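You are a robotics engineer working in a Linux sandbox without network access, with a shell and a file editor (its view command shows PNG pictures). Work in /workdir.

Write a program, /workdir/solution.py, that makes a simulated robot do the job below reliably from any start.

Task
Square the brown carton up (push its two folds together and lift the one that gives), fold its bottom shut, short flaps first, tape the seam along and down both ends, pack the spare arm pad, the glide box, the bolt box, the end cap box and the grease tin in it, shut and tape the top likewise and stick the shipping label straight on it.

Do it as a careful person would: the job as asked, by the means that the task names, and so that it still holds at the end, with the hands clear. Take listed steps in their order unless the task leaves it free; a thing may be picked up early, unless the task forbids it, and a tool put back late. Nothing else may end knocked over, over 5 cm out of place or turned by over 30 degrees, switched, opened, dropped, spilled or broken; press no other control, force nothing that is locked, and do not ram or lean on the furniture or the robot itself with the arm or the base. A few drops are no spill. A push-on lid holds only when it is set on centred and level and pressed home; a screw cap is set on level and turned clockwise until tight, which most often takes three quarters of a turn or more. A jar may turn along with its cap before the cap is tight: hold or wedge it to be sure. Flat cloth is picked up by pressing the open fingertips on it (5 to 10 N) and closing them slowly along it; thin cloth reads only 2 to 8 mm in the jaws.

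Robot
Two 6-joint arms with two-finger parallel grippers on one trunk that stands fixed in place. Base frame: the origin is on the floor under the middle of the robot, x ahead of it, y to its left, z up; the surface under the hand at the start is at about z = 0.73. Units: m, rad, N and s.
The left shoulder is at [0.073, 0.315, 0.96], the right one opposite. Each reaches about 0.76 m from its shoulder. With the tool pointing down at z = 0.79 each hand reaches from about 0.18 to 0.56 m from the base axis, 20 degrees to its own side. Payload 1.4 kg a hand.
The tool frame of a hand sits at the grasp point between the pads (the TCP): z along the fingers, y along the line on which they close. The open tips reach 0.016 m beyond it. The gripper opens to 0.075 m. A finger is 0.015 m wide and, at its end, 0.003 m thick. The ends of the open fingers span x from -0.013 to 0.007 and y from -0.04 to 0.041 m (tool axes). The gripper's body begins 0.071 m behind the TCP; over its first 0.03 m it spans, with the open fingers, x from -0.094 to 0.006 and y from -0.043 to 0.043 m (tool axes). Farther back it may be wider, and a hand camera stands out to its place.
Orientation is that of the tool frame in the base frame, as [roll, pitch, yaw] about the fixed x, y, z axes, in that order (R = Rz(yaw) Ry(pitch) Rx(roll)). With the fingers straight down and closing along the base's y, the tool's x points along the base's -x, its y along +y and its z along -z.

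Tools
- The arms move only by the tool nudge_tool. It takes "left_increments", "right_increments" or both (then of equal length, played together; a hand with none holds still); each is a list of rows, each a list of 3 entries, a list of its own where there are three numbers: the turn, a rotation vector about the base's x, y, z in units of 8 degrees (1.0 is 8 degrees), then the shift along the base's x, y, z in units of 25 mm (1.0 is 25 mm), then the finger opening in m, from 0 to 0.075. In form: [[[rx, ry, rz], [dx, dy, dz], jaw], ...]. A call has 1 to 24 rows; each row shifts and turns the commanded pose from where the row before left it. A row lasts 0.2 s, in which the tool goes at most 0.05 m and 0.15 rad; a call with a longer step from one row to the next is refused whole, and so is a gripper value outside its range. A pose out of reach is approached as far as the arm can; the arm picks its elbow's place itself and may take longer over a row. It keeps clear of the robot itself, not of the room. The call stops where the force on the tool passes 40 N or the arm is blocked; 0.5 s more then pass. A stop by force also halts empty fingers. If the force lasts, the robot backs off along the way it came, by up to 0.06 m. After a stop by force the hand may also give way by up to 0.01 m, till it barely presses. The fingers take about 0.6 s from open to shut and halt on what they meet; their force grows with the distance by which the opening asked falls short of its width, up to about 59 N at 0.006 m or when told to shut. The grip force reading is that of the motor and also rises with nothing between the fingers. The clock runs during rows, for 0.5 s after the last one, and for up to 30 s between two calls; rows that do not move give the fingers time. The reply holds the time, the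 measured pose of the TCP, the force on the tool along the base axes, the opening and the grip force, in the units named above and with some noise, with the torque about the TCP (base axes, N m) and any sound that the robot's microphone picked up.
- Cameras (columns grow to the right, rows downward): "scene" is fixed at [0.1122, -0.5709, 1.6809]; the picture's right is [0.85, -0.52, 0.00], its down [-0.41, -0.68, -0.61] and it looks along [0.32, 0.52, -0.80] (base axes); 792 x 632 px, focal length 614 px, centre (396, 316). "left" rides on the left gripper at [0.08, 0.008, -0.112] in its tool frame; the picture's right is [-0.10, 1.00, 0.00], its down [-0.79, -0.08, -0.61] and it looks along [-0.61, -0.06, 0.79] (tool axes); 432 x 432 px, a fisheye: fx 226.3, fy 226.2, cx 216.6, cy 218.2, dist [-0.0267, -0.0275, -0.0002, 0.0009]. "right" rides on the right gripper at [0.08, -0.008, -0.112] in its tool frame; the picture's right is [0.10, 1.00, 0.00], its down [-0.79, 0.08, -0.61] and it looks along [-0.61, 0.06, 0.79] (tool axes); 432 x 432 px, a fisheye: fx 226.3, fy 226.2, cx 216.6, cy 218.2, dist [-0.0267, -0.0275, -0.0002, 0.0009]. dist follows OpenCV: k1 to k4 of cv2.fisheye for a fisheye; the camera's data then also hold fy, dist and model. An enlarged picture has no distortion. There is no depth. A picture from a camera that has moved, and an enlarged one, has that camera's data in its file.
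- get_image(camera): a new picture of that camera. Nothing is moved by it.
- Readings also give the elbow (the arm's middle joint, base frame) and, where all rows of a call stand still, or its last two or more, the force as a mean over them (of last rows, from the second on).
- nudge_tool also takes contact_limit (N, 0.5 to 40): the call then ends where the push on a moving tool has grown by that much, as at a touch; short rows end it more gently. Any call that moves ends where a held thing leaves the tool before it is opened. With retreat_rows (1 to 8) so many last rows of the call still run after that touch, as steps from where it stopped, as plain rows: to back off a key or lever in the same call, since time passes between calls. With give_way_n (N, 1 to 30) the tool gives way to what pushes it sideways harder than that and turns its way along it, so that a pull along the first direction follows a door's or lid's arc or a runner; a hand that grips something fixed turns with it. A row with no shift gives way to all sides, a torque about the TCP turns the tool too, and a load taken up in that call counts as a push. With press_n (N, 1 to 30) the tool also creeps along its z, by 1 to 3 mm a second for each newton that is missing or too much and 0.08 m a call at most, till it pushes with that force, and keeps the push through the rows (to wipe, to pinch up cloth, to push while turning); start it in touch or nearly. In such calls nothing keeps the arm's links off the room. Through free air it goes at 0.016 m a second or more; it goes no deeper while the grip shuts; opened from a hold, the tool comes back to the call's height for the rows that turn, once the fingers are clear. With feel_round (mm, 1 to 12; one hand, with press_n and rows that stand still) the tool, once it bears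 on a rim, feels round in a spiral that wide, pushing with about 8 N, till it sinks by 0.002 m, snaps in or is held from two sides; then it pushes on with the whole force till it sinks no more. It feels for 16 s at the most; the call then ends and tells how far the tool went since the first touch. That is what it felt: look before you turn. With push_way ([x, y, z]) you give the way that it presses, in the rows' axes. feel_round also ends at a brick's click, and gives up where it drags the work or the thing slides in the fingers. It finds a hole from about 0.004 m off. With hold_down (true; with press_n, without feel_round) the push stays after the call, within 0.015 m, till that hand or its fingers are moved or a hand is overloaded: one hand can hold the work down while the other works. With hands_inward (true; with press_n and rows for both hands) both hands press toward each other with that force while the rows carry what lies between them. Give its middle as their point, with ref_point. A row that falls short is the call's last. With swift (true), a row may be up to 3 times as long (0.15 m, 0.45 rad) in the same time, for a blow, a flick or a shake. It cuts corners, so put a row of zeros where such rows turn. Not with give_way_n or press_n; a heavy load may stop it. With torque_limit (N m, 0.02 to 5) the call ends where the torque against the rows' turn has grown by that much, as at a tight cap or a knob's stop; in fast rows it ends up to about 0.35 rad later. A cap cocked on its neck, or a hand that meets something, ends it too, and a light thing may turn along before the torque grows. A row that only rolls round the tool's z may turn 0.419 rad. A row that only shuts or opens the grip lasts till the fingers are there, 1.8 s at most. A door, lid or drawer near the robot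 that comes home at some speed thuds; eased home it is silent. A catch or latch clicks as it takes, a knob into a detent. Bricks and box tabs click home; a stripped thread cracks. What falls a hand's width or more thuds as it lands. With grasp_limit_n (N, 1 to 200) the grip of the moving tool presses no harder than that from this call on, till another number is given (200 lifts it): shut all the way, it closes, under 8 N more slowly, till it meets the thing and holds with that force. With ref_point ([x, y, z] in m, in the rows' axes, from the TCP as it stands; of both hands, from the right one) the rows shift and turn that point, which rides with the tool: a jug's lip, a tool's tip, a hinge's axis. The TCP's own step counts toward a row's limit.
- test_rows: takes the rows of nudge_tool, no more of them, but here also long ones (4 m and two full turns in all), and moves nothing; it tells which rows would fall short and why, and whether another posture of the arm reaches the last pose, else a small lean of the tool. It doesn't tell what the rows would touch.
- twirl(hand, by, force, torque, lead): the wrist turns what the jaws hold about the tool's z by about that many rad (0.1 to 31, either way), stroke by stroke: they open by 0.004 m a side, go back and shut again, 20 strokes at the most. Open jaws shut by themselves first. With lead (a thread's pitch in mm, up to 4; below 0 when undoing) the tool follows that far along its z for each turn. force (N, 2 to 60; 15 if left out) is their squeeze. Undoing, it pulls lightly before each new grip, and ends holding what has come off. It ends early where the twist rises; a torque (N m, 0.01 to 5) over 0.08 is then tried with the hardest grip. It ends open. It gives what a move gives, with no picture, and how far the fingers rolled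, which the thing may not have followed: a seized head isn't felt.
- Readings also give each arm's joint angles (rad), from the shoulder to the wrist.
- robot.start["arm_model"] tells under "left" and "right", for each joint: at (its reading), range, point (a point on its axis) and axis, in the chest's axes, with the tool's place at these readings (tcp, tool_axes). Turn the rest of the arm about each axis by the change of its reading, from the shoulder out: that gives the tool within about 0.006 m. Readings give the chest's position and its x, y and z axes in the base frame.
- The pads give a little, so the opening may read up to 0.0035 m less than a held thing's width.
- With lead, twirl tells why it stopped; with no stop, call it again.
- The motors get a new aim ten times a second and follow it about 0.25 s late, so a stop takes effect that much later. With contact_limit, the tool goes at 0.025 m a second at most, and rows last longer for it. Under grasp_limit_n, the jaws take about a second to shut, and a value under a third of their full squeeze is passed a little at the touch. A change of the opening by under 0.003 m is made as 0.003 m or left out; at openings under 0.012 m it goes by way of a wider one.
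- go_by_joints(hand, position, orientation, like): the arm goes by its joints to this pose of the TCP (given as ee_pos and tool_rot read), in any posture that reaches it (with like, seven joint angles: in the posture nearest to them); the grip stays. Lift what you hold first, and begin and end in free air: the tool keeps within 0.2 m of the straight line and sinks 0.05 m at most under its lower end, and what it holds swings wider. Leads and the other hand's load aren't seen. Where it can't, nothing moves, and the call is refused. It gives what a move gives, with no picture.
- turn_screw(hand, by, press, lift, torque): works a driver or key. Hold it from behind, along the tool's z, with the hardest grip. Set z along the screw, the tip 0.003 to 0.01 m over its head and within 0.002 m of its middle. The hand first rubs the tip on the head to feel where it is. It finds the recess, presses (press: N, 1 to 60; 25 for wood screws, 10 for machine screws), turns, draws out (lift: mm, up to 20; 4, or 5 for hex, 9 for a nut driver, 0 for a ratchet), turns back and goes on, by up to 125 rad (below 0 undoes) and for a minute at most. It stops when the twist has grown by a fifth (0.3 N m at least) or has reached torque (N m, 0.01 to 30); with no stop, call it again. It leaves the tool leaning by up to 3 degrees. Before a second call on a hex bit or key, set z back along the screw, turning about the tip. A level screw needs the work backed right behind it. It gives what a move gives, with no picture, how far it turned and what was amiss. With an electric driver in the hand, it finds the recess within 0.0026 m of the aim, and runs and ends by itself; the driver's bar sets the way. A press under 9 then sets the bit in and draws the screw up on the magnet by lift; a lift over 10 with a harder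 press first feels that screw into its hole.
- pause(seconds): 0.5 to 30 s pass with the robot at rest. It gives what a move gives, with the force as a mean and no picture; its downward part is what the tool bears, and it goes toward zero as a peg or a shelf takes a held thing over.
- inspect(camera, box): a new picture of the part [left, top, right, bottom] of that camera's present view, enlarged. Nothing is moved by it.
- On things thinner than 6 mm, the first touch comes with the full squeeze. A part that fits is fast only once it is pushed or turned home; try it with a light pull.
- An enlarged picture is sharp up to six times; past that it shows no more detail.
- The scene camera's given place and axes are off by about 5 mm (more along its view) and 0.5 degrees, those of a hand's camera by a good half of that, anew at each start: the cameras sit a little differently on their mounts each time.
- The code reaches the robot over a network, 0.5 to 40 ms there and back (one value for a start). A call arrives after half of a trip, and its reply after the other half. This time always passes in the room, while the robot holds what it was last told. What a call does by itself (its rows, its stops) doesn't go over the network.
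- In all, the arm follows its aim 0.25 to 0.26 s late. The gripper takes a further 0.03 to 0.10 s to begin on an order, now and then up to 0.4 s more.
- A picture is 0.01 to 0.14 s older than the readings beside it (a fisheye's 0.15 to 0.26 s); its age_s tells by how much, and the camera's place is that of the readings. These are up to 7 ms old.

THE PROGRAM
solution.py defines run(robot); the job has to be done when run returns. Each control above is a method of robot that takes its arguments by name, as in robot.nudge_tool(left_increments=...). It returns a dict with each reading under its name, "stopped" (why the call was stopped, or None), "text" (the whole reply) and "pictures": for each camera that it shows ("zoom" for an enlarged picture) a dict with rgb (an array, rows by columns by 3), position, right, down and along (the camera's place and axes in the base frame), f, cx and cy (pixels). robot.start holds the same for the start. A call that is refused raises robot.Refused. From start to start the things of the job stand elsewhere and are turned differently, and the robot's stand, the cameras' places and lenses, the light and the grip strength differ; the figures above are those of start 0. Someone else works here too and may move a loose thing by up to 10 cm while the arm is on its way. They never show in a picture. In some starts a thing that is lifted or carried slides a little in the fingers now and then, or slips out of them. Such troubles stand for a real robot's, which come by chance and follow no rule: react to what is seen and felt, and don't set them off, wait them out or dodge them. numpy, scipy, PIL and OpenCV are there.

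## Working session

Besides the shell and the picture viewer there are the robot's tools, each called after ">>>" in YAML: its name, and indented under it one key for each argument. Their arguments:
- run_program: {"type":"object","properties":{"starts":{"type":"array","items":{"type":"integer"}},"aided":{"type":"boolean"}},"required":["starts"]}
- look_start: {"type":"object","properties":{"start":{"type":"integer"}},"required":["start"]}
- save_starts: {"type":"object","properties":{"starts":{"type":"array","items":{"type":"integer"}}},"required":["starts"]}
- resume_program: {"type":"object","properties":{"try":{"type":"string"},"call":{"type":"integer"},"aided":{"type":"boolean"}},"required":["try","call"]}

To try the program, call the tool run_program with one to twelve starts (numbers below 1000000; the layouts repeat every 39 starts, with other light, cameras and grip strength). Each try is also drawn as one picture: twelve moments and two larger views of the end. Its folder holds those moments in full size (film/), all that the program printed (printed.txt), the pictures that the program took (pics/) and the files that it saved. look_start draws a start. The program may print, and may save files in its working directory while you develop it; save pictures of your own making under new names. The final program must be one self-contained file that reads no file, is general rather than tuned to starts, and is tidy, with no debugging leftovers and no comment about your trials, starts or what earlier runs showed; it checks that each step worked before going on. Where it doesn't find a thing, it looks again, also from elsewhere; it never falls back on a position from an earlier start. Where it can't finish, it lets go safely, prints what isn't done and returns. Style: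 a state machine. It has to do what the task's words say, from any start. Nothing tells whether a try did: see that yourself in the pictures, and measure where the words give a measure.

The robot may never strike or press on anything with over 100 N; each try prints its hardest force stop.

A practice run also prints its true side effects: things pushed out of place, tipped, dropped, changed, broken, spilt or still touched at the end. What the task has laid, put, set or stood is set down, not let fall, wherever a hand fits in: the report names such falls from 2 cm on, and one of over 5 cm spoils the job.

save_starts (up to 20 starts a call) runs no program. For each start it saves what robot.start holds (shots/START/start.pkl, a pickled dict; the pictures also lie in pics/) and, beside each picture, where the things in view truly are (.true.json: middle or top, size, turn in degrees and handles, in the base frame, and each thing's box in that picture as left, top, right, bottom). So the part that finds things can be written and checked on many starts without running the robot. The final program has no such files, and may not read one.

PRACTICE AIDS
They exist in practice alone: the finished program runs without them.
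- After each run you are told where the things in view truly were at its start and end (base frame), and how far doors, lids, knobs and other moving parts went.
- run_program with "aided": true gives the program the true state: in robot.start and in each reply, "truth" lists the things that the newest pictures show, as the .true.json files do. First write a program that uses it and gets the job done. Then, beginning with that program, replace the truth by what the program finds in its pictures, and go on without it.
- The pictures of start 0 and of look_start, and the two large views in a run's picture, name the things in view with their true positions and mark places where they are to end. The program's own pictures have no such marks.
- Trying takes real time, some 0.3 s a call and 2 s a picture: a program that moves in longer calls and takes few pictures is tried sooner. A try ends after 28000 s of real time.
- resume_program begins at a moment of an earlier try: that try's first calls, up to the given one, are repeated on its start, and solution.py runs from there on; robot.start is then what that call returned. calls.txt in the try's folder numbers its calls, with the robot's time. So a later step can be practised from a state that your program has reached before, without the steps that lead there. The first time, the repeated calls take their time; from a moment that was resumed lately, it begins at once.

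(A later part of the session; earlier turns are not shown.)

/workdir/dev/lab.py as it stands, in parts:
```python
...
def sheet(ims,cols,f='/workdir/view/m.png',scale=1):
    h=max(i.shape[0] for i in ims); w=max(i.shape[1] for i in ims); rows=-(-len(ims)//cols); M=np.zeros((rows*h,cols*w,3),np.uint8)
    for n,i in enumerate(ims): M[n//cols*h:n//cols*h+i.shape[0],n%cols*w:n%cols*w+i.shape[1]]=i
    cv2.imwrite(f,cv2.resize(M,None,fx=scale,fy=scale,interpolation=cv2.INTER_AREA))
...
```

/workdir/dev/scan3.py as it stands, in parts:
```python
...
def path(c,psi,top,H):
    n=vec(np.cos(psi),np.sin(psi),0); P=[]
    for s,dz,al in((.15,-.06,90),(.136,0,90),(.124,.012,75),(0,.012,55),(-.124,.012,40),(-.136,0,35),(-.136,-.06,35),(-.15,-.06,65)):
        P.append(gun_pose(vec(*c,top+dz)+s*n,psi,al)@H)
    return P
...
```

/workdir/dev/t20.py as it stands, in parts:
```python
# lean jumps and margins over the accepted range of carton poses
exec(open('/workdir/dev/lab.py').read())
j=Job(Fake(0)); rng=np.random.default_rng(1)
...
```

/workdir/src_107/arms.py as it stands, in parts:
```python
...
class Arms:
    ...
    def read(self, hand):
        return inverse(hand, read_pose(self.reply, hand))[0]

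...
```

>>> run_program:
  starts: [33,34,35,36,37]

```text
start 33: the program ran to its end; ended at 1146 s after 805 calls; force stops 0; side effects: none; picture: runs/109_start33/film.png
truly, at the start (base frame, m): spare arm pad middle [0.522, 0.333, 0.754], turned -79.0 degrees; brown carton inside top [0.371, -0.001, 0.818], turned -86.0 degrees; glide box middle [0.308, 0.33, 0.761], turned -79.0 degrees; bolt box middle [0.4, 0.354, 0.757], turned -79.0 degrees; end cap box middle [0.327, 0.237, 0.759], turned 11.0 degrees; grease tin middle [0.429, 0.263, 0.757], turned -79.0 degrees; shipping label middle [0.474, -0.502, 0.817], turned -88.0 degrees; red tape gun middle [0.448, -0.347, 0.771], turned 2.0 degrees; packing board middle [0.457, -0.433, 0.736], turned -88.0 degrees; label feeder middle [0.5, -0.501, 0.779], turned -88.0 degrees; brown carton right bottom flap middle [0.342, -0.209, 0.735], turned to -0.0 degrees (shut 90.0, open 0.0); order board middle [0.429, 0.314, 0.736], turned -79.0 degrees; brown carton back bottom flap middle [0.335, -0.174, 0.742], turned to 0.0 degrees (shut 90.0, open 0.0); brown carton left bottom flap middle [0.323, 0.031, 0.739], turned to 0.0 degrees (shut 90.0, open 0.0); brown carton back wall middle [0.429, -0.167, 0.742], turned to 178.0 degrees (shut 90.0, open 0.0); brown carton left wall middle [0.413, 0.038, 0.739], turned to 2.0 degrees (shut 90.0, open 0.0)
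truly, at the end (base frame, m): brown carton middle [0.486, -0.118, 0.782], turned -175.0 degrees; shipping label middle [0.478, -0.08, 0.835], turned -87.0 degrees; red tape gun middle [0.452, -0.351, 0.771], turned 1.0 degrees; label feeder middle [0.5, -0.501, 0.779], turned -88.0 degrees; packing board middle [0.457, -0.432, 0.736], turned -88.0 degrees; order board middle [0.429, 0.314, 0.736], turned -79.0 degrees; teal work t-shirt middle [0.427, 0.622, 0.774], its own corners (two of the hem, then the upper outer ends) [[0.333, 0.614, 0.734], [0.438, 0.642, 0.732], [0.347, 0.494, 0.742], [0.358, 0.682, 0.731]], the middle of its top edge [0.538, 0.59, 0.734], 12% lying open; brown carton front top flap middle [0.483, -0.075, 0.833], turned to 90.2 degrees (shut 90.0, open 0.0); brown carton right top flap middle [0.398, -0.037, 0.828], turned to 90.9 degrees (shut 90.0, open 0.0); brown carton right wall middle [0.355, -0.042, 0.782], turned to 87.7 degrees (shut 90.0, open 0.0); brown carton back wall middle [0.466, 0.054, 0.782], turned to 92.3 degrees (shut 90.0, open 0.0)
truly, parts that move: brown carton right bottom flap turns from 90 (shut) to 0 (open) degrees: -0 at the start, -0.6 to 156.4 on the way, 89.7 at the end; brown carton back bottom flap turns from 90 (shut) to 0 (open) degrees: 0 at the start, -1.6 to 90.4 on the way, 90 at the end; brown carton left bottom flap turns from 90 (shut) to 0 (open) degrees: 0 at the start, -0.1 to 147.1 on the way, 89.7 at the end; brown carton back wall turns from 90 (shut) to 0 (open) degrees: 178 at the start, 46.8 to 178 on the way, 92.3 at the end; brown carton left wall turns from 90 (shut) to 0 (open) degrees: 2 at the start, 2 to 95.7 on the way, 87.7 at the end; brown carton back top flap turns from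 90 (shut) to 0 (open) degrees: 0 at the start, -1.7 to 90.3 on the way, 90.2 at the end; brown carton front bottom flap turns from 90 (shut) to 0 (open) degrees: 0 at the start, -4.4 to 90.3 on the way, 90 at the end; brown carton left top flap turns from 90 (shut) to 0 (open) degrees: 0 at the start, 0 to 141.2 on the way, 90 at the end
squeeze: a fingertip slipped off its fold
The job is done.

start 34: the program ran to its end; ended at 1189 s after 810 calls; force stops 0; side effects: none; picture: runs/109_start34/film.png
truly, at the start (base frame, m): brown carton middle [0.44, 0.075, 0.732], turned -90.0 degrees; spare arm pad middle [0.407, 0.376, 0.754], turned 73.0 degrees; brown carton inside top [0.395, 0.075, 0.818], turned -90.0 degrees; glide box middle [0.595, 0.275, 0.761], turned 73.0 degrees; bolt box middle [0.503, 0.299, 0.757], turned 73.0 degrees; end cap box middle [0.623, 0.366, 0.759], turned 163.0 degrees; grease tin middle [0.522, 0.393, 0.757], turned 73.0 degrees; shipping label middle [0.535, -0.465, 0.817], turned -90.0 degrees; brown carton back bottom flap middle [0.346, -0.095, 0.742], turned to 0.0 degrees (shut 90.0, open 0.0); brown carton front bottom flap middle [0.346, 0.075, 0.732], turned to 0.0 degrees (shut 90.0, open 0.0); brown carton left bottom flap middle [0.35, 0.11, 0.739], turned to 0.0 degrees (shut 90.0, open 0.0); brown carton back wall middle [0.44, -0.095, 0.742], turned to 178.0 degrees (shut 90.0, open 0.0); brown carton left wall middle [0.44, 0.11, 0.739], turned to 2.0 degrees (shut 90.0, open 0.0); brown carton back top flap middle [0.534, -0.095, 0.742], turned to 0.0 degrees (shut 90.0, open 0.0); brown carton front top flap middle [0.534, 0.075, 0.732], turned to 0.0 degrees (shut 90.0, open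 0.0); brown carton left top flap middle [0.53, 0.11, 0.739], turned to 0.0 degrees (shut 90.0, open 0.0)
truly, at the end (base frame, m): brown carton middle [0.495, -0.088, 0.782], turned -170.0 degrees; shipping label middle [0.488, -0.049, 0.835], turned -82.0 degrees; order board middle [0.493, 0.351, 0.736], turned 74.0 degrees; label feeder middle [0.561, -0.465, 0.779], turned -90.0 degrees; packing board middle [0.52, -0.395, 0.736], turned -90.0 degrees; red tape gun middle [0.513, -0.309, 0.771], turned 1.0 degrees; teal work t-shirt middle [0.477, 0.672, 0.774], its own corners (two of the hem, then the upper outer ends) [[0.383, 0.664, 0.734], [0.488, 0.692, 0.732], [0.397, 0.544, 0.742], [0.408, 0.732, 0.731]], the middle of its top edge [0.588, 0.64, 0.734], 12% lying open; brown carton back wall middle [0.461, 0.083, 0.782], turned to 91.4 degrees (shut 90.0, open 0.0); brown carton back top flap middle [0.469, 0.04, 0.833], turned to 90.3 degrees (shut 90.0, open 0.0); brown carton front top flap middle [0.487, -0.045, 0.833], turned to 90.3 degrees (shut 90.0, open 0.0); brown carton right top flap middle [0.4, -0.015, 0.826], turned to 94.0 degrees (shut 90.0, open 0.0)
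truly, parts that move: brown carton back bottom flap turns from 90 (shut) to 0 (open) degrees: 0 at the start, -2 to 90.3 on the way, 90 at the end; brown carton front bottom flap turns from 90 (shut) to 0 (open) degrees: 0 at the start, -1.6 to 90.4 on the way, 90 at the end; brown carton left bottom flap turns from 90 (shut) to 0 (open) degrees: 0 at the start, -1.5 to 154.6 on the way, 89.7 at the end; brown carton back wall turns from 90 (shut) to 0 (open) degrees: 178 at the start, 45 to 178 on the way, 91.4 at the end; brown carton left wall turns from 90 (shut) to 0 (open) degrees: 2 at the start, 2 to 94.8 on the way, 88.6 at the end; brown carton back top flap turns from 90 (shut) to 0 (open) degrees: 0 at the start, -1.6 to 90.4 on the way, 90.3 at the end; brown carton front top flap turns from 90 (shut) to 0 (open) degrees: 0 at the start, -1.5 to 90.4 on the way, 90.3 at the end; brown carton left top flap turns from 90 (shut) to 0 (open) degrees: 0 at the start, 0 to 141.1 on the way, 90.4 at the end
pack: stopped in row 4 (left hand): the held thing left the tool; the commanded pose is now the measured one
The job is done.

start 35: the program ran to its end; ended at 1125 s after 789 calls; force stops 0; side effects: none; picture: runs/109_start35/film.png
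truly, at the start (base frame, m): spare arm pad middle [0.641, 0.316, 0.754], turned -97.0 degrees; brown carton inside top [0.399, 0.054, 0.818], turned -92.0 degrees; glide box middle [0.437, 0.381, 0.761], turned -97.0 degrees; bolt box middle [0.532, 0.375, 0.757], turned -97.0 degrees; end cap box middle [0.426, 0.287, 0.759], turned -7.0 degrees; grease tin middle [0.53, 0.279, 0.757], turned -97.0 degrees; shipping label middle [0.581, -0.538, 0.817], turned -69.0 degrees; brown carton back bottom flap middle [0.344, -0.114, 0.742], turned to 0.0 degrees (shut 90.0, open 0.0); brown carton right bottom flap middle [0.347, -0.15, 0.735], turned to -0.0 degrees (shut 90.0, open 0.0); brown carton front bottom flap middle [0.349, 0.055, 0.732], turned to 0.0 degrees (shut 90.0, open 0.0); brown carton left bottom flap middle [0.354, 0.09, 0.739], turned to 0.0 degrees (shut 90.0, open 0.0); brown carton back wall middle [0.438, -0.117, 0.742], turned to 178.0 degrees (shut 90.0, open 0.0); brown carton right wall middle [0.437, -0.153, 0.735], turned to 2.0 degrees (shut 90.0, open 0.0); brown carton left wall middle [0.444, 0.088, 0.739], turned to 2.0 degrees (shut 90.0, open 0.0); brown carton back top flap middle [0.532, -0.12, 0.742], turned to 0.0 degrees (shut 90.0, open 0.0); brown carton right top flap middle [0.527, -0.155, 0.735], turned to -0.0 degrees (shut 90.0, open 0.0)
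truly, at the end (base frame, m): brown carton middle [0.491, -0.141, 0.782], turned -175.0 degrees; shipping label middle [0.485, -0.104, 0.835], turned -87.0 degrees; red tape gun middle [0.504, -0.398, 0.771], turned 21.0 degrees; teal work t-shirt middle [0.477, 0.623, 0.774], its own corners (two of the hem, then the upper outer ends) [[0.383, 0.614, 0.734], [0.487, 0.642, 0.732], [0.396, 0.494, 0.742], [0.408, 0.682, 0.731]], the middle of its top edge [0.587, 0.59, 0.734], 12% lying open; packing board middle [0.542, -0.478, 0.736], turned -69.0 degrees; order board middle [0.548, 0.328, 0.736], turned -97.0 degrees; label feeder middle [0.605, -0.529, 0.779], turned -69.0 degrees; brown carton front top flap middle [0.487, -0.098, 0.833], turned to 90.3 degrees (shut 90.0, open 0.0); brown carton right top flap middle [0.403, -0.06, 0.826], turned to 94.2 degrees (shut 90.0, open 0.0); brown carton right wall middle [0.36, -0.065, 0.782], turned to 88.6 degrees (shut 90.0, open 0.0)
truly, parts that move: brown carton back bottom flap turns from 90 (shut) to 0 (open) degrees: 0 at the start, -0.5 to 90.3 on the way, 90 at the end; brown carton right bottom flap turns from 90 (shut) to 0 (open) degrees: -0 at the start, -1.1 to 145.8 on the way, 89.7 at the end; brown carton front bottom flap turns from 90 (shut) to 0 (open) degrees: 0 at the start, -0.4 to 90.4 on the way, 90 at the end; brown carton left bottom flap turns from 90 (shut) to 0 (open) degrees: 0 at the start, 0 to 154 on the way, 89.7 at the end; brown carton back wall turns from 90 (shut) to 0 (open) degrees: 178 at the start, 45 to 178 on the way, 91.4 at the end; brown carton right wall turns from 90 (shut) to 0 (open) degrees: 2 at the start, 2 to 135 on the way, 88.6 at the end; brown carton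 left wall turns from 90 (shut) to 0 (open) degrees: 2 at the start, 2 to 135 on the way, 88.6 at the end; brown carton back top flap turns from 90 (shut) to 0 (open) degrees: 0 at the start, -1.7 to 90.4 on the way, 90.3 at the end
The job is done.

start 36: the program ran to its end; ended at 1116 s after 777 calls; force stops 0; side effects: none; picture: runs/109_start36/film.png
truly, at the start (base frame, m): spare arm pad middle [0.66, 0.352, 0.754], turned -82.0 degrees; brown carton inside top [0.471, 0.072, 0.818], turned -93.0 degrees; glide box middle [0.446, 0.36, 0.761], turned -82.0 degrees; bolt box middle [0.54, 0.379, 0.757], turned -82.0 degrees; end cap box middle [0.461, 0.266, 0.759], turned 8.0 degrees; grease tin middle [0.564, 0.287, 0.757], turned -82.0 degrees; shipping label middle [0.548, -0.497, 0.817], turned -98.0 degrees; brown carton back bottom flap middle [0.413, -0.095, 0.742], turned to 0.0 degrees (shut 90.0, open 0.0); brown carton right bottom flap middle [0.415, -0.131, 0.735], turned to -0.0 degrees (shut 90.0, open 0.0); brown carton front bottom flap middle [0.421, 0.074, 0.732], turned to 0.0 degrees (shut 90.0, open 0.0); brown carton left bottom flap middle [0.427, 0.109, 0.739], turned to 0.0 degrees (shut 90.0, open 0.0); brown carton back wall middle [0.507, -0.1, 0.742], turned to 178.0 degrees (shut 90.0, open 0.0); brown carton right wall middle [0.505, -0.135, 0.735], turned to 2.0 degrees (shut 90.0, open 0.0); teal work t-shirt middle [0.527, 0.622, 0.774], its own corners (two of the hem, then the upper outer ends) [[0.433, 0.614, 0.734], [0.538, 0.642, 0.732], [0.447, 0.494, 0.742], [0.458, 0.682, 0.731]], the middle of its top edge [0.638, 0.59, 0.734], 12% lying open; brown carton left wall middle [0.517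, 0.105, 0.739], turned to 2.0 degrees (shut 90.0, open 0.0); brown carton back top flap middle [0.6, -0.105, 0.742], turned to 0.0 degrees (shut 90.0, open 0.0)
truly, at the end (base frame, m): brown carton middle [0.484, -0.109, 0.782], turned -175.0 degrees; shipping label middle [0.478, -0.072, 0.835], turned -85.0 degrees; packing board middle [0.543, -0.426, 0.736], turned -98.0 degrees; label feeder middle [0.574, -0.501, 0.779], turned -98.0 degrees; red tape gun middle [0.549, -0.338, 0.771], turned -7.0 degrees; order board middle [0.546, 0.342, 0.736], turned -83.0 degrees; teal work t-shirt middle [0.527, 0.622, 0.774], its own corners (two of the hem, then the upper outer ends) [[0.433, 0.614, 0.734], [0.538, 0.642, 0.732], [0.447, 0.494, 0.742], [0.458, 0.682, 0.731]], the middle of its top edge [0.638, 0.59, 0.734], 12% lying open; brown carton front top flap middle [0.481, -0.066, 0.833], turned to 90.3 degrees (shut 90.0, open 0.0); brown carton right top flap middle [0.397, -0.028, 0.828], turned to 91.1 degrees (shut 90.0, open 0.0); brown carton back wall middle [0.466, 0.064, 0.782], turned to 91.3 degrees (shut 90.0, open 0.0); brown carton right wall middle [0.354, -0.033, 0.782], turned to 88.7 degrees (shut 90.0, open 0.0)
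truly, parts that move: brown carton back bottom flap turns from 90 (shut) to 0 (open) degrees: 0 at the start, -2.7 to 90.3 on the way, 90 at the end; brown carton right bottom flap turns from 90 (shut) to 0 (open) degrees: -0 at the start, -0.7 to 146.6 on the way, 89.7 at the end; brown carton front bottom flap turns from 90 (shut) to 0 (open) degrees: 0 at the start, -2.7 to 90.4 on the way, 90 at the end; brown carton left bottom flap turns from 90 (shut) to 0 (open) degrees: 0 at the start, -0.7 to 150.9 on the way, 89.7 at the end; brown carton back wall turns from 90 (shut) to 0 (open) degrees: 178 at the start, 45 to 178 on the way, 91.3 at the end; brown carton right wall turns from 90 (shut) to 0 (open) degrees: 2 at the start, 2 to 135 on the way, 88.7 at the end; brown carton left wall turns from 90 (shut) to 0 (open) degrees: 2 at the start, 2 to 97.4 on the way, 88.7 at the end; brown carton back top flap turns from 90 (shut) to 0 (open) degrees: 0 at the start, -1.9 to 90.3 on the way, 90.2 at the end
The job is done.

start 37: the program ran to its end; ended at 1173 s after 816 calls; force stops 0; side effects: none; picture: runs/109_start37/film.png
truly, at the start (base frame, m): brown carton middle [0.44, 0.075, 0.732], turned -90.0 degrees; spare arm pad middle [0.605, 0.335, 0.754], turned -90.0 degrees; brown carton inside top [0.395, 0.075, 0.818], turned -90.0 degrees; glide box middle [0.395, 0.375, 0.761], turned -90.0 degrees; bolt box middle [0.49, 0.38, 0.757], turned -90.0 degrees; end cap box middle [0.395, 0.28, 0.759], turned 0.0 degrees; grease tin middle [0.5, 0.285, 0.757], turned -90.0 degrees; shipping label middle [0.535, -0.465, 0.817], turned -90.0 degrees; teal work t-shirt middle [0.477, 0.672, 0.774], its own corners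 (two of the hem, then the upper outer ends) [[0.383, 0.664, 0.734], [0.488, 0.692, 0.732], [0.397, 0.544, 0.742], [0.408, 0.732, 0.731]], the middle of its top edge [0.588, 0.64, 0.734], 12% lying open; packing board middle [0.52, -0.395, 0.736], turned -90.0 degrees; red tape gun middle [0.513, -0.31, 0.771], turned 0.0 degrees; label feeder middle [0.561, -0.465, 0.779], turned -90.0 degrees; brown carton right bottom flap middle [0.35, -0.13, 0.735], turned to -0.0 degrees (shut 90.0, open 0.0); brown carton back bottom flap middle [0.346, -0.095, 0.742], turned to 0.0 degrees (shut 90.0, open 0.0); brown carton back wall middle [0.44, -0.095, 0.742], turned to 178.0 degrees (shut 90.0, open 0.0); order board middle [0.51, 0.335, 0.736], turned -90.0 degrees
truly, at the end (base frame, m): brown carton middle [0.497, -0.091, 0.782], turned -172.0 degrees; shipping label middle [0.489, -0.05, 0.835], turned -82.0 degrees; label feeder middle [0.561, -0.465, 0.779], turned -90.0 degrees; packing board middle [0.52, -0.395, 0.736], turned -90.0 degrees; red tape gun middle [0.512, -0.31, 0.771], turned -1.0 degrees; order board middle [0.508, 0.337, 0.736], turned -91.0 degrees; teal work t-shirt middle [0.477, 0.672, 0.774], its own corners (two of the hem, then the upper outer ends) [[0.383, 0.664, 0.734], [0.488, 0.692, 0.732], [0.397, 0.544, 0.742], [0.408, 0.732, 0.731]], the middle of its top edge [0.588, 0.64, 0.734], 12% lying open; brown carton back wall middle [0.468, 0.08, 0.782], turned to 91.2 degrees (shut 90.0, open 0.0); brown carton front top flap middle [0.491, -0.049, 0.833], turned to 90.3 degrees (shut 90.0, open 0.0); brown carton back top flap middle [0.474, 0.037, 0.833], turned to 90.2 degrees (shut 90.0, open 0.0); brown carton right top flap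 middle [0.405, -0.017, 0.827], turned to 93.4 degrees (shut 90.0, open 0.0)
truly, parts that move: brown carton right bottom flap turns from 90 (shut) to 0 (open) degrees: -0 at the start, -0.3 to 149 on the way, 89.7 at the end; brown carton back bottom flap turns from 90 (shut) to 0 (open) degrees: 0 at the start, -1.7 to 90.4 on the way, 90 at the end; brown carton back wall turns from 90 (shut) to 0 (open) degrees: 178 at the start, 45 to 178 on the way, 91.2 at the end; brown carton left bottom flap turns from 90 (shut) to 0 (open) degrees: 0 at the start, -0.8 to 154.4 on the way, 89.7 at the end; brown carton right wall turns from 90 (shut) to 0 (open) degrees: 2 at the start, 2 to 135 on the way, 88.8 at the end; brown carton left wall turns from 90 (shut) to 0 (open) degrees: 2 at the start, 2 to 113.9 on the way, 88.8 at the end; brown carton front bottom flap turns from 90 (shut) to 0 (open) degrees: 0 at the start, -1.5 to 90.4 on the way, 90 at the end; brown carton left top flap turns from 90 (shut) to 0 (open) degrees: 0 at the start, -0.5 to 141.2 on the way, 90 at the end
pack: stopped in row 5 (left hand): the held thing left the tool; the commanded pose is now the measured one
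turn_carton: can't make out the carton
The job is done.
```

```bash
cd /workdir && cmp solution.py final_108.py && cmp solution.py runs/109_start37/solution.py && echo "solution.py = tested file"; dev/ends 109_start33 109_start34 109_start35 109_start36 109_start37
```

```text
solution.py = tested file
```

View /workdir/view/m.png

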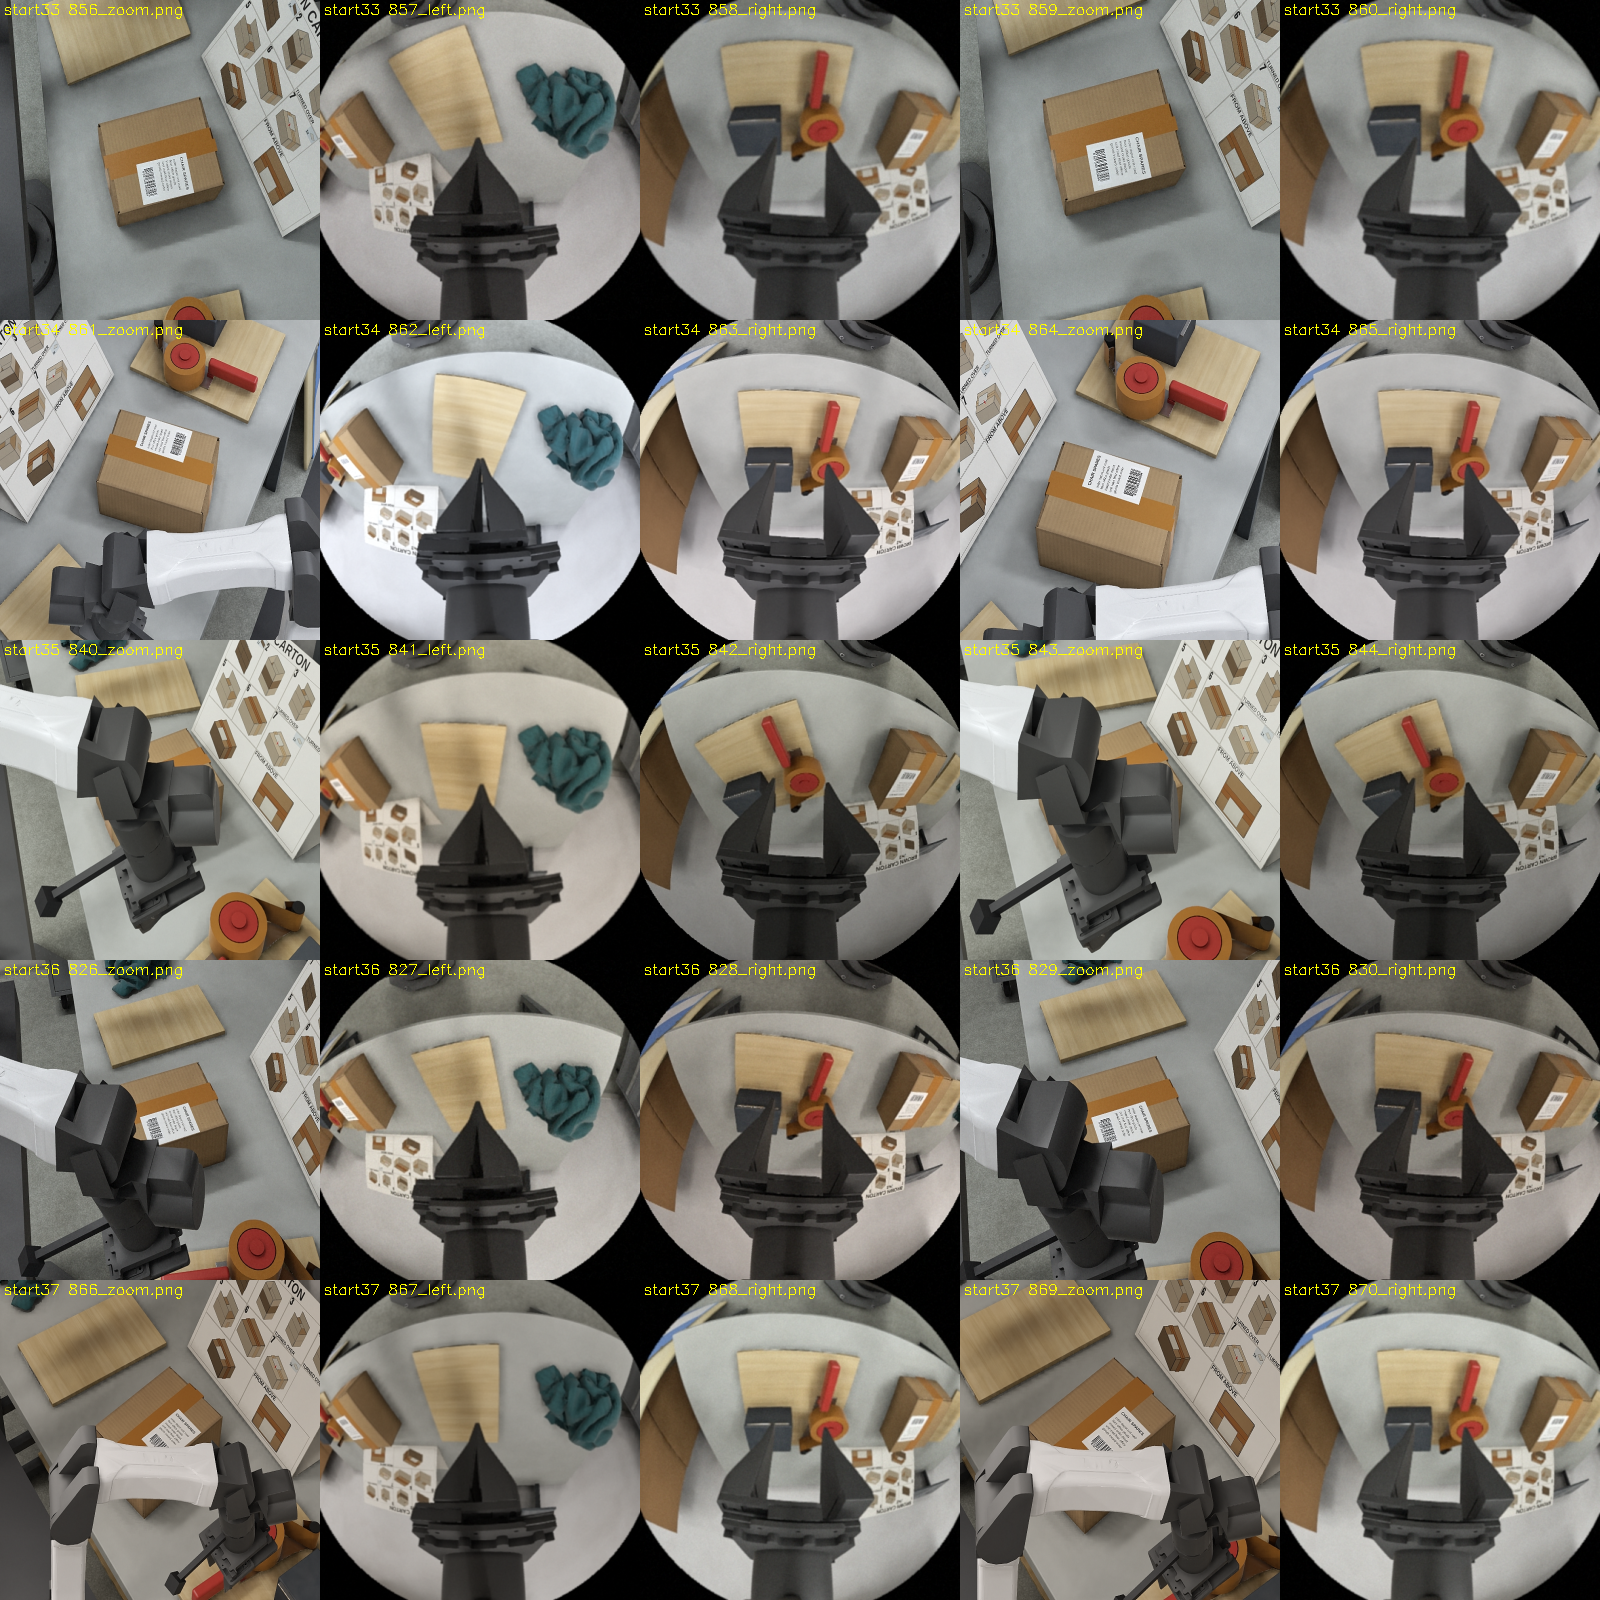

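```bash
cd /workdir && cat > dev/inside <<'E'
#!/usr/bin/env python3
# inside RUN...: the last hand-camera picture from above in which the tin and the glide box both show, and the next one
exec(open('/workdir/dev/lab.py').read())
ims=[]
for r in sys.argv[1:]:
    files=sorted(glob.glob('/workdir/runs/%s/pics/*.png'%r),key=lambda f:int(os.path.basename(f).split('_')[0]))
    good=[]
    for f in files:
        if 'left' not in f and 'right' not in f: continue
        i=cv2.imread(f); h=cv2.cvtColor(i,cv2.COLOR_BGR2HSV); H,S,V=[h[...,k].astype(int) for k in range(3)]
        m=np.zeros(H.shape,bool); m[20:300,90:340]=True
        g=((H>50)&(H<80)&(S>110)&(V>35)&m).sum(); b=((H>100)&(H<115)&(S>130)&(V>45)&m).sum()
        if g>60 and b>100: good.append((f,g,b))
    for f,g,b in good[-2:]:
        i=cv2.imread(f)[0:340,46:386]; i=np.clip(i*1.4,0,255).astype(np.uint8); cv2.putText(i,r[-7:]+' '+os.path.basename(f),(3,14),0,.5,(0,255,255)); ims.append(i)
sheet(ims,4)
E
chmod +x dev/inside; dev/inside 108_start28 108_start29 108_start30 108_start31 108_start32 109_start33 109_start34 109_start35 109_start36 109_start37; sed -n 775,816p src/job.py
```

```text
    def pack(self):
        """Takes the next thing from the order board and sets it in the carton."""
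        arms, eyes, arm, name = self.arms, self.eyes, self.arms['left'], self.unpacked()[0]
        if not arm.held:
            self.take('left', name, packing_grips(name))

        def spot():
            place = eyes.carton.place @ shift(PACKING[name][0] + 2 * CARD * Z)
            return level(*place[:2, 3], heading(place @ tool(0 * Z, -Z, Y) @ arm.held.pose), place[2, 3])

        def over(pose, *heights):
            return [arm.above(pose, TABLE + z - pose[2, 3]) for z in heights]

        self.travel(dict(left=over(spot() @ inv(arm.held.pose), 0.24)[0]))
        views = self.carton_views(*HANDS)
        eyes.find_held('left', views[1:2])
        eyes.find_carton(views, flaps=0.05)
        arms.move(dict(left=over(spot() @ inv(arm.held.pose), 0.24, 0.21)))
        arms.settle('left')
        arms.move(dict(left=over(spot() @ inv(arm.held.pose), 0.18, 0.15, 0.125)), 0.018)
        self.put('left', spot(), 0.01)
        arms.move(dict(left=over(arm.goal, 0.125, 0.15, 0.18)), 0.02)
        inside = eyes.look('left')
        arms.move(dict(left=over(arm.goal, 0.23)))
        pose, met = eyes.adjust(SHAPES[name], eyes.things[name], (0.01, 0.01, 0.003, 0, 0, 0.12), inside, name, NEAR_SPREADS)
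        note('packed', met=met, thing=(name, pose))  # dev
        if met < HARDLY_MET:
            pose = inv(eyes.carton.place) @ eyes.things[name]
            eyes.things[name] = self.look_at_carton(*HANDS, flaps=0.1).place @ pose
            if not eyes.in_carton(eyes.find(name, inside + eyes.look('left'))):
                raise Trouble(f"the {name} isn't in the carton")
        return self.count_load('pack')

    def count_load(self, more):
        """Takes what was seen inside the carton as packed, and names the state for more of that, or the one after."""
        eyes = self.eyes
        for name in self.unpacked():
            if eyes.in_carton(eyes.things[name]):
                eyes.load[name] = inv(eyes.carton.place) @ eyes.things.pop(name)
                self.done.add(f'pack the {name}')
        return more if self.unpacked() else 'return_board'
```

View /workdir/view/m.png

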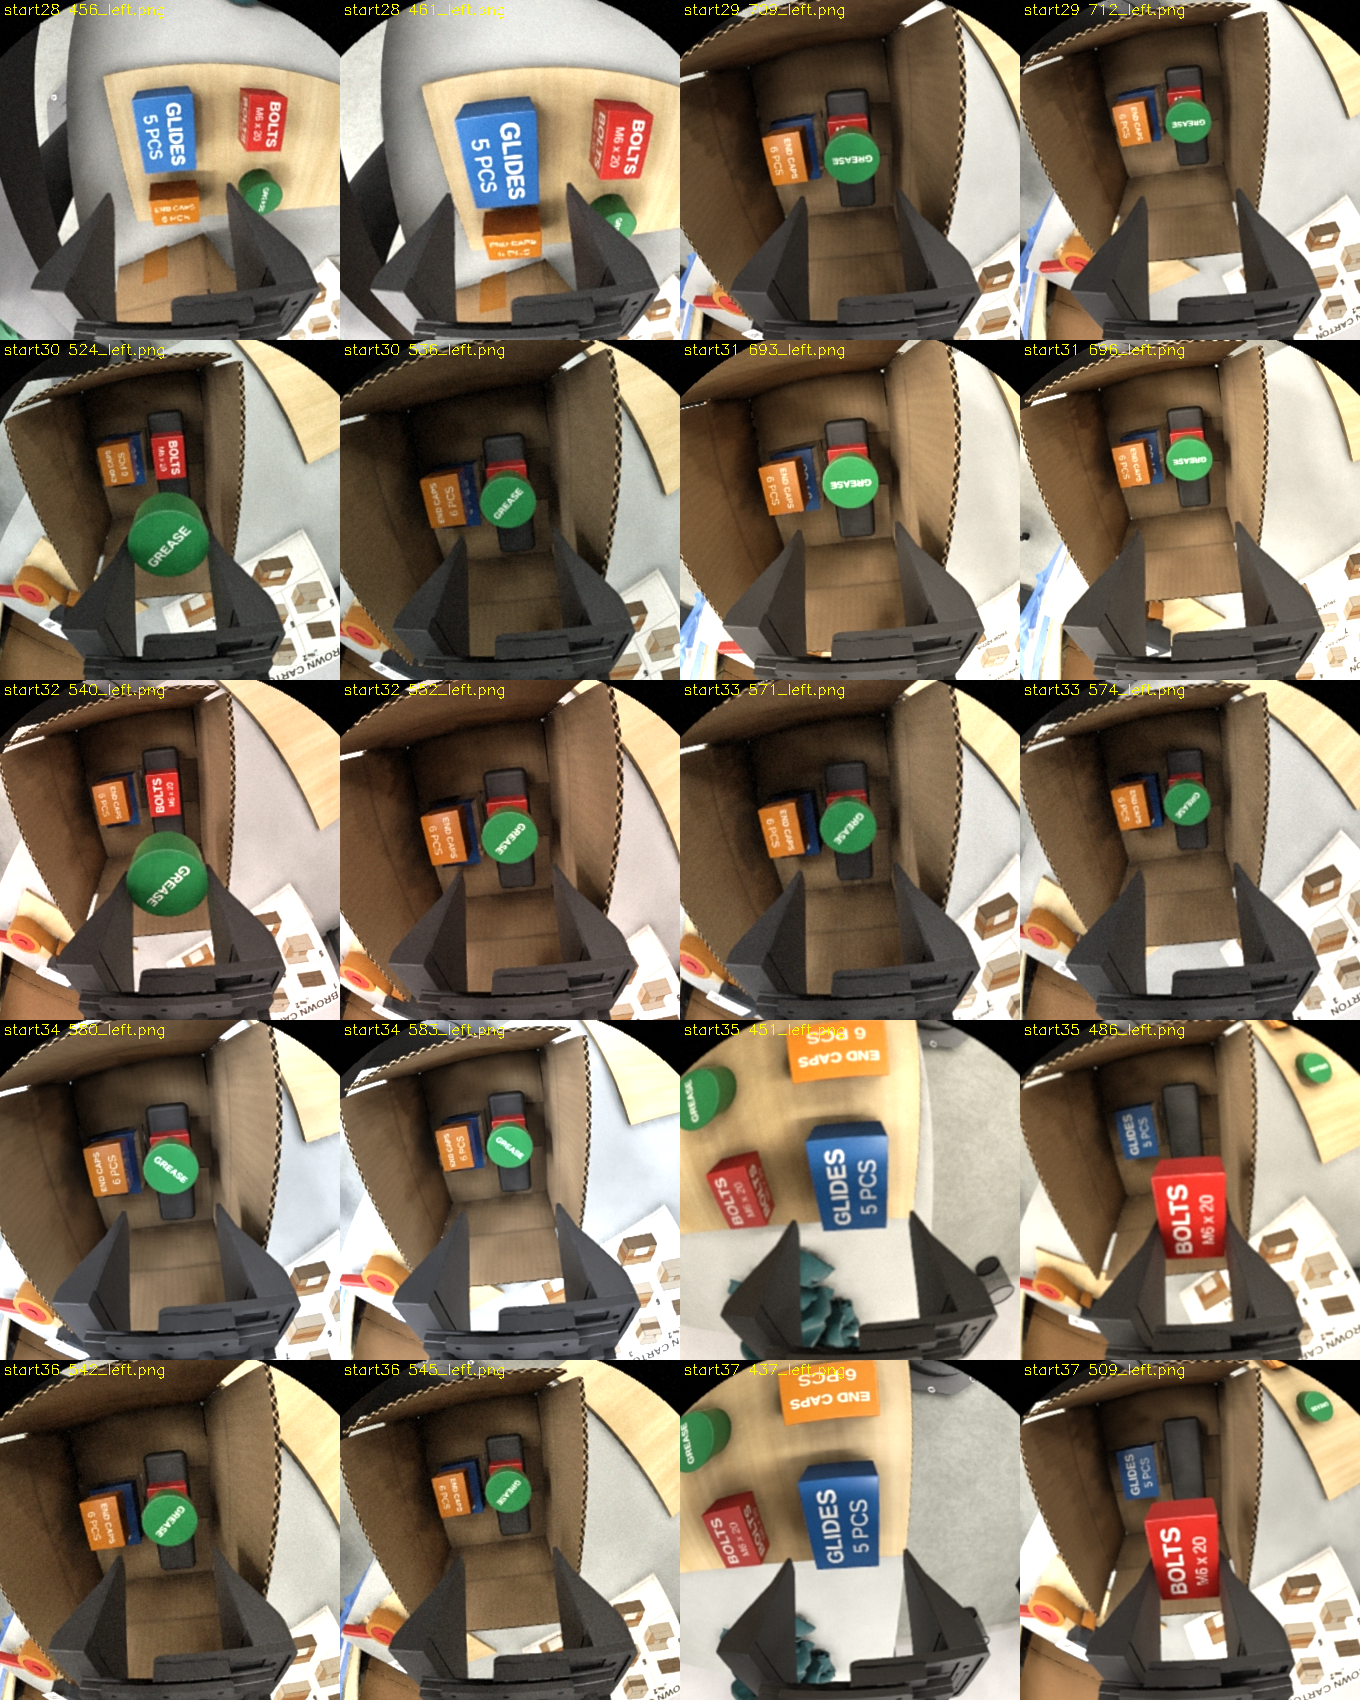

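```bash
cd /workdir && sed 's/if g>60 and b>100/if g>300/' dev/inside > dev/inside2 && chmod +x dev/inside2 && dev/inside2 108_start28 109_start35 109_start37 && cp view/m.png view/inside2.png
cat > dev/tapeends <<'E'
#!/usr/bin/env python3
# tapeends RUN...: per run the scene zooms and hand pictures that show the most amber tape, before and after the packing
exec(open('/workdir/dev/lab.py').read())
for r in sys.argv[1:]:
    files=sorted(glob.glob('/workdir/runs/%s/pics/*.png'%r),key=lambda f:int(os.path.basename(f).split('_')[0]))
    rows=[l.split() for l in open('/workdir/runs/%s/calls.txt'%r) if l.split()[0].isdigit()]
    calls=[(int(l[0]),float(l[1])) for l in rows if l[3] in('get_image','inspect')]
    print(r,len(files),len(calls),[ (l[0],l[1]) for l in rows if l[3]=='pause'])
E
chmod +x dev/tapeends; dev/tapeends 108_start28 108_start29 108_start30 108_start31 108_start32 109_start33 109_start34 109_start35 109_start36 109_start37; cat runs/108_start32/pics/$(ls runs/108_start32/pics | grep left.json | tail -1)
```

```text
108_start28 245 242 [('190', '292.5'), ('217', '340.0'), ('340', '497.0'), ('347', '517.1'), ('352', '527.3'), ('558', '834.3'), ('585', '881.8')]
108_start29 281 278 [('162', '273.5'), ('189', '320.6'), ('286', '436.4'), ('440', '634.7'), ('502', '717.1'), ('708', '1020.7'), ('735', '1067.3')]
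108_start30 263 260 [('162', '272.1'), ('189', '319.4'), ('310', '476.9'), ('540', '823.9'), ('567', '870.8'), ('592', '904.9')]
108_start31 272 269 [('164', '279.8'), ('191', '327.6'), ('287', '442.8'), ('457', '653.0'), ('694', '1007.1'), ('721', '1055.5')]
108_start32 240 237 [('165', '271.4'), ('192', '318.3'), ('314', '470.6'), ('555', '823.2'), ('582', '869.9')]
109_start33 251 248 [('85', '118.0'), ('201', '315.6'), ('228', '362.7'), ('350', '520.9'), ('575', '842.0'), ('602', '889.0')]
109_start34 253 250 [('162', '271.0'), ('189', '318.6'), ('309', '479.6'), ('371', '563.2'), ('582', '874.7'), ('609', '922.1')]
109_start35 244 241 [('161', '261.8'), ('188', '309.3'), ('326', '477.1'), ('556', '818.4'), ('583', '865.4')]
109_start36 238 235 [('159', '260.6'), ('186', '307.1'), ('309', '464.6'), ('546', '812.4'), ('573', '858.6')]
109_start37 256 253 [('163', '270.2'), ('190', '317.4'), ('310', '470.3'), ('428', '637.4'), ('581', '862.7'), ('608', '909.4'), ('739', '1063.6')]
{"position": [0.2246, 0.4395, 1.0888], "right": [0.1045, 0.993, -0.0539], "down": [0.6289, -0.024, 0.7772], "along": [0.7705, -0.115, -0.627], "f": 226.3, "cx": 216.6, "cy": 218.2, "fy": 226.2, "dist": [-0.0267, -0.0275, -0.0002, 0.0009], "model": "fisheye", "age_s": 0.204}
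```

View /workdir/view/inside2.png

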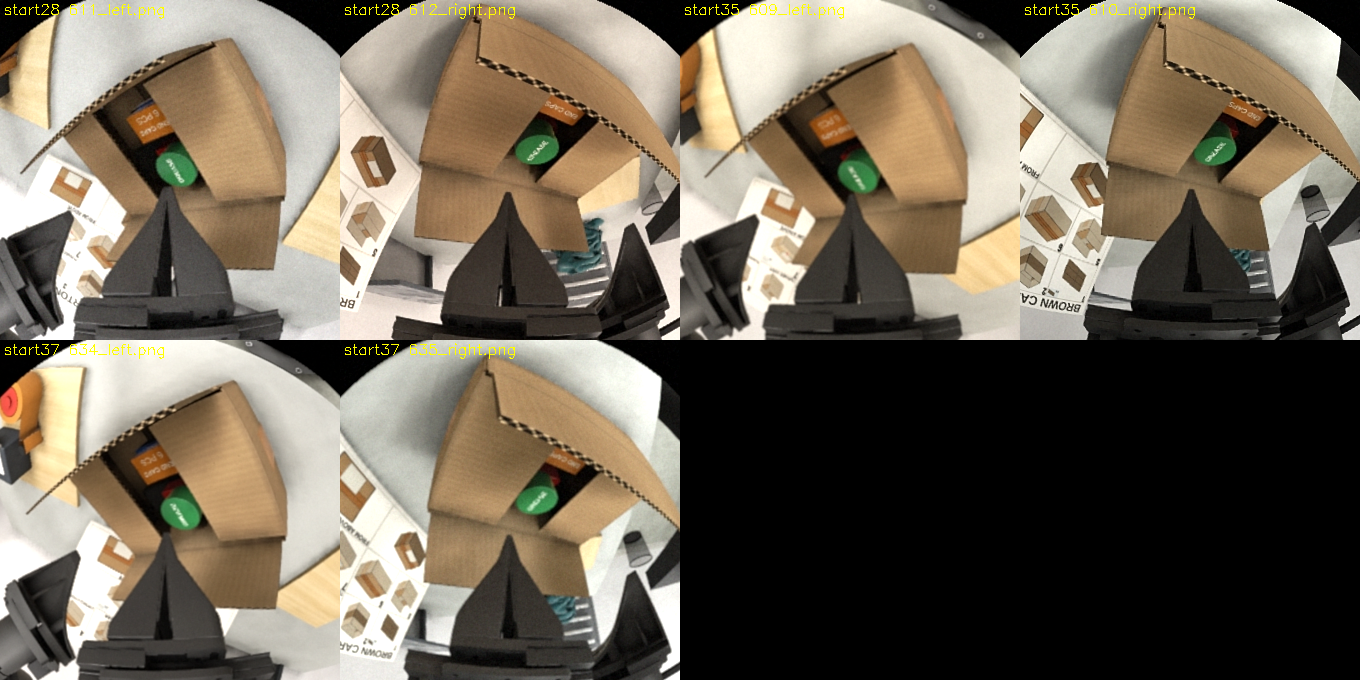

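```bash
cd /workdir && cat > dev/strip <<'E'
#!/usr/bin/env python3
# strip RUN from to: thumbnails of pictures by index from the end
exec(open('/workdir/dev/lab.py').read())
files=sorted(glob.glob('/workdir/runs/%s/pics/*.png'%sys.argv[1]),key=lambda f:int(os.path.basename(f).split('_')[0]))
ims=[]
for k in range(-int(sys.argv[2]),-int(sys.argv[3])):
    i=cv2.resize(cv2.imread(files[k]),(260,260),interpolation=cv2.INTER_AREA); cv2.putText(i,'%d %s'%(k,os.path.basename(files[k])),(3,14),0,.5,(0,255,255)); ims.append(i)
sheet(ims,6)
E
chmod +x dev/strip; dev/strip 109_start36 52 22; sed -n 825,837p src/job.py; sed -n 133,138p src/job.py
```

```text
    def turn_carton(self):
        """Turns the carton's seam toward the robot, as the label will lie in the hand."""
        y = np.clip(self.corridor(0.48)[1, 3], -0.06, 0.04)
        self.slide(level(0.48, y, (98 + 100 * y) * DEG))
        self.park('left')
        return 'return_gun'

    def return_gun(self):
        """Turns the gun back to how it lay."""
        self.move_gun(self.home['gun'], [CARRYING_GRIP])
        self.done.add('put the tape gun back')
        return 'draw_label'

    def station(self):
        """Where the carton stands while it is shut and taped: there both hands get at its flaps and its seam."""
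        x, aside = (0.42, 0) if self.unpacked() else (0.46, -0.04)
        y = np.clip(self.corridor(0.45)[1, 3] + aside, -0.05, 0.04)
        return level(x, y, (54 + 130 * y) * DEG)
```

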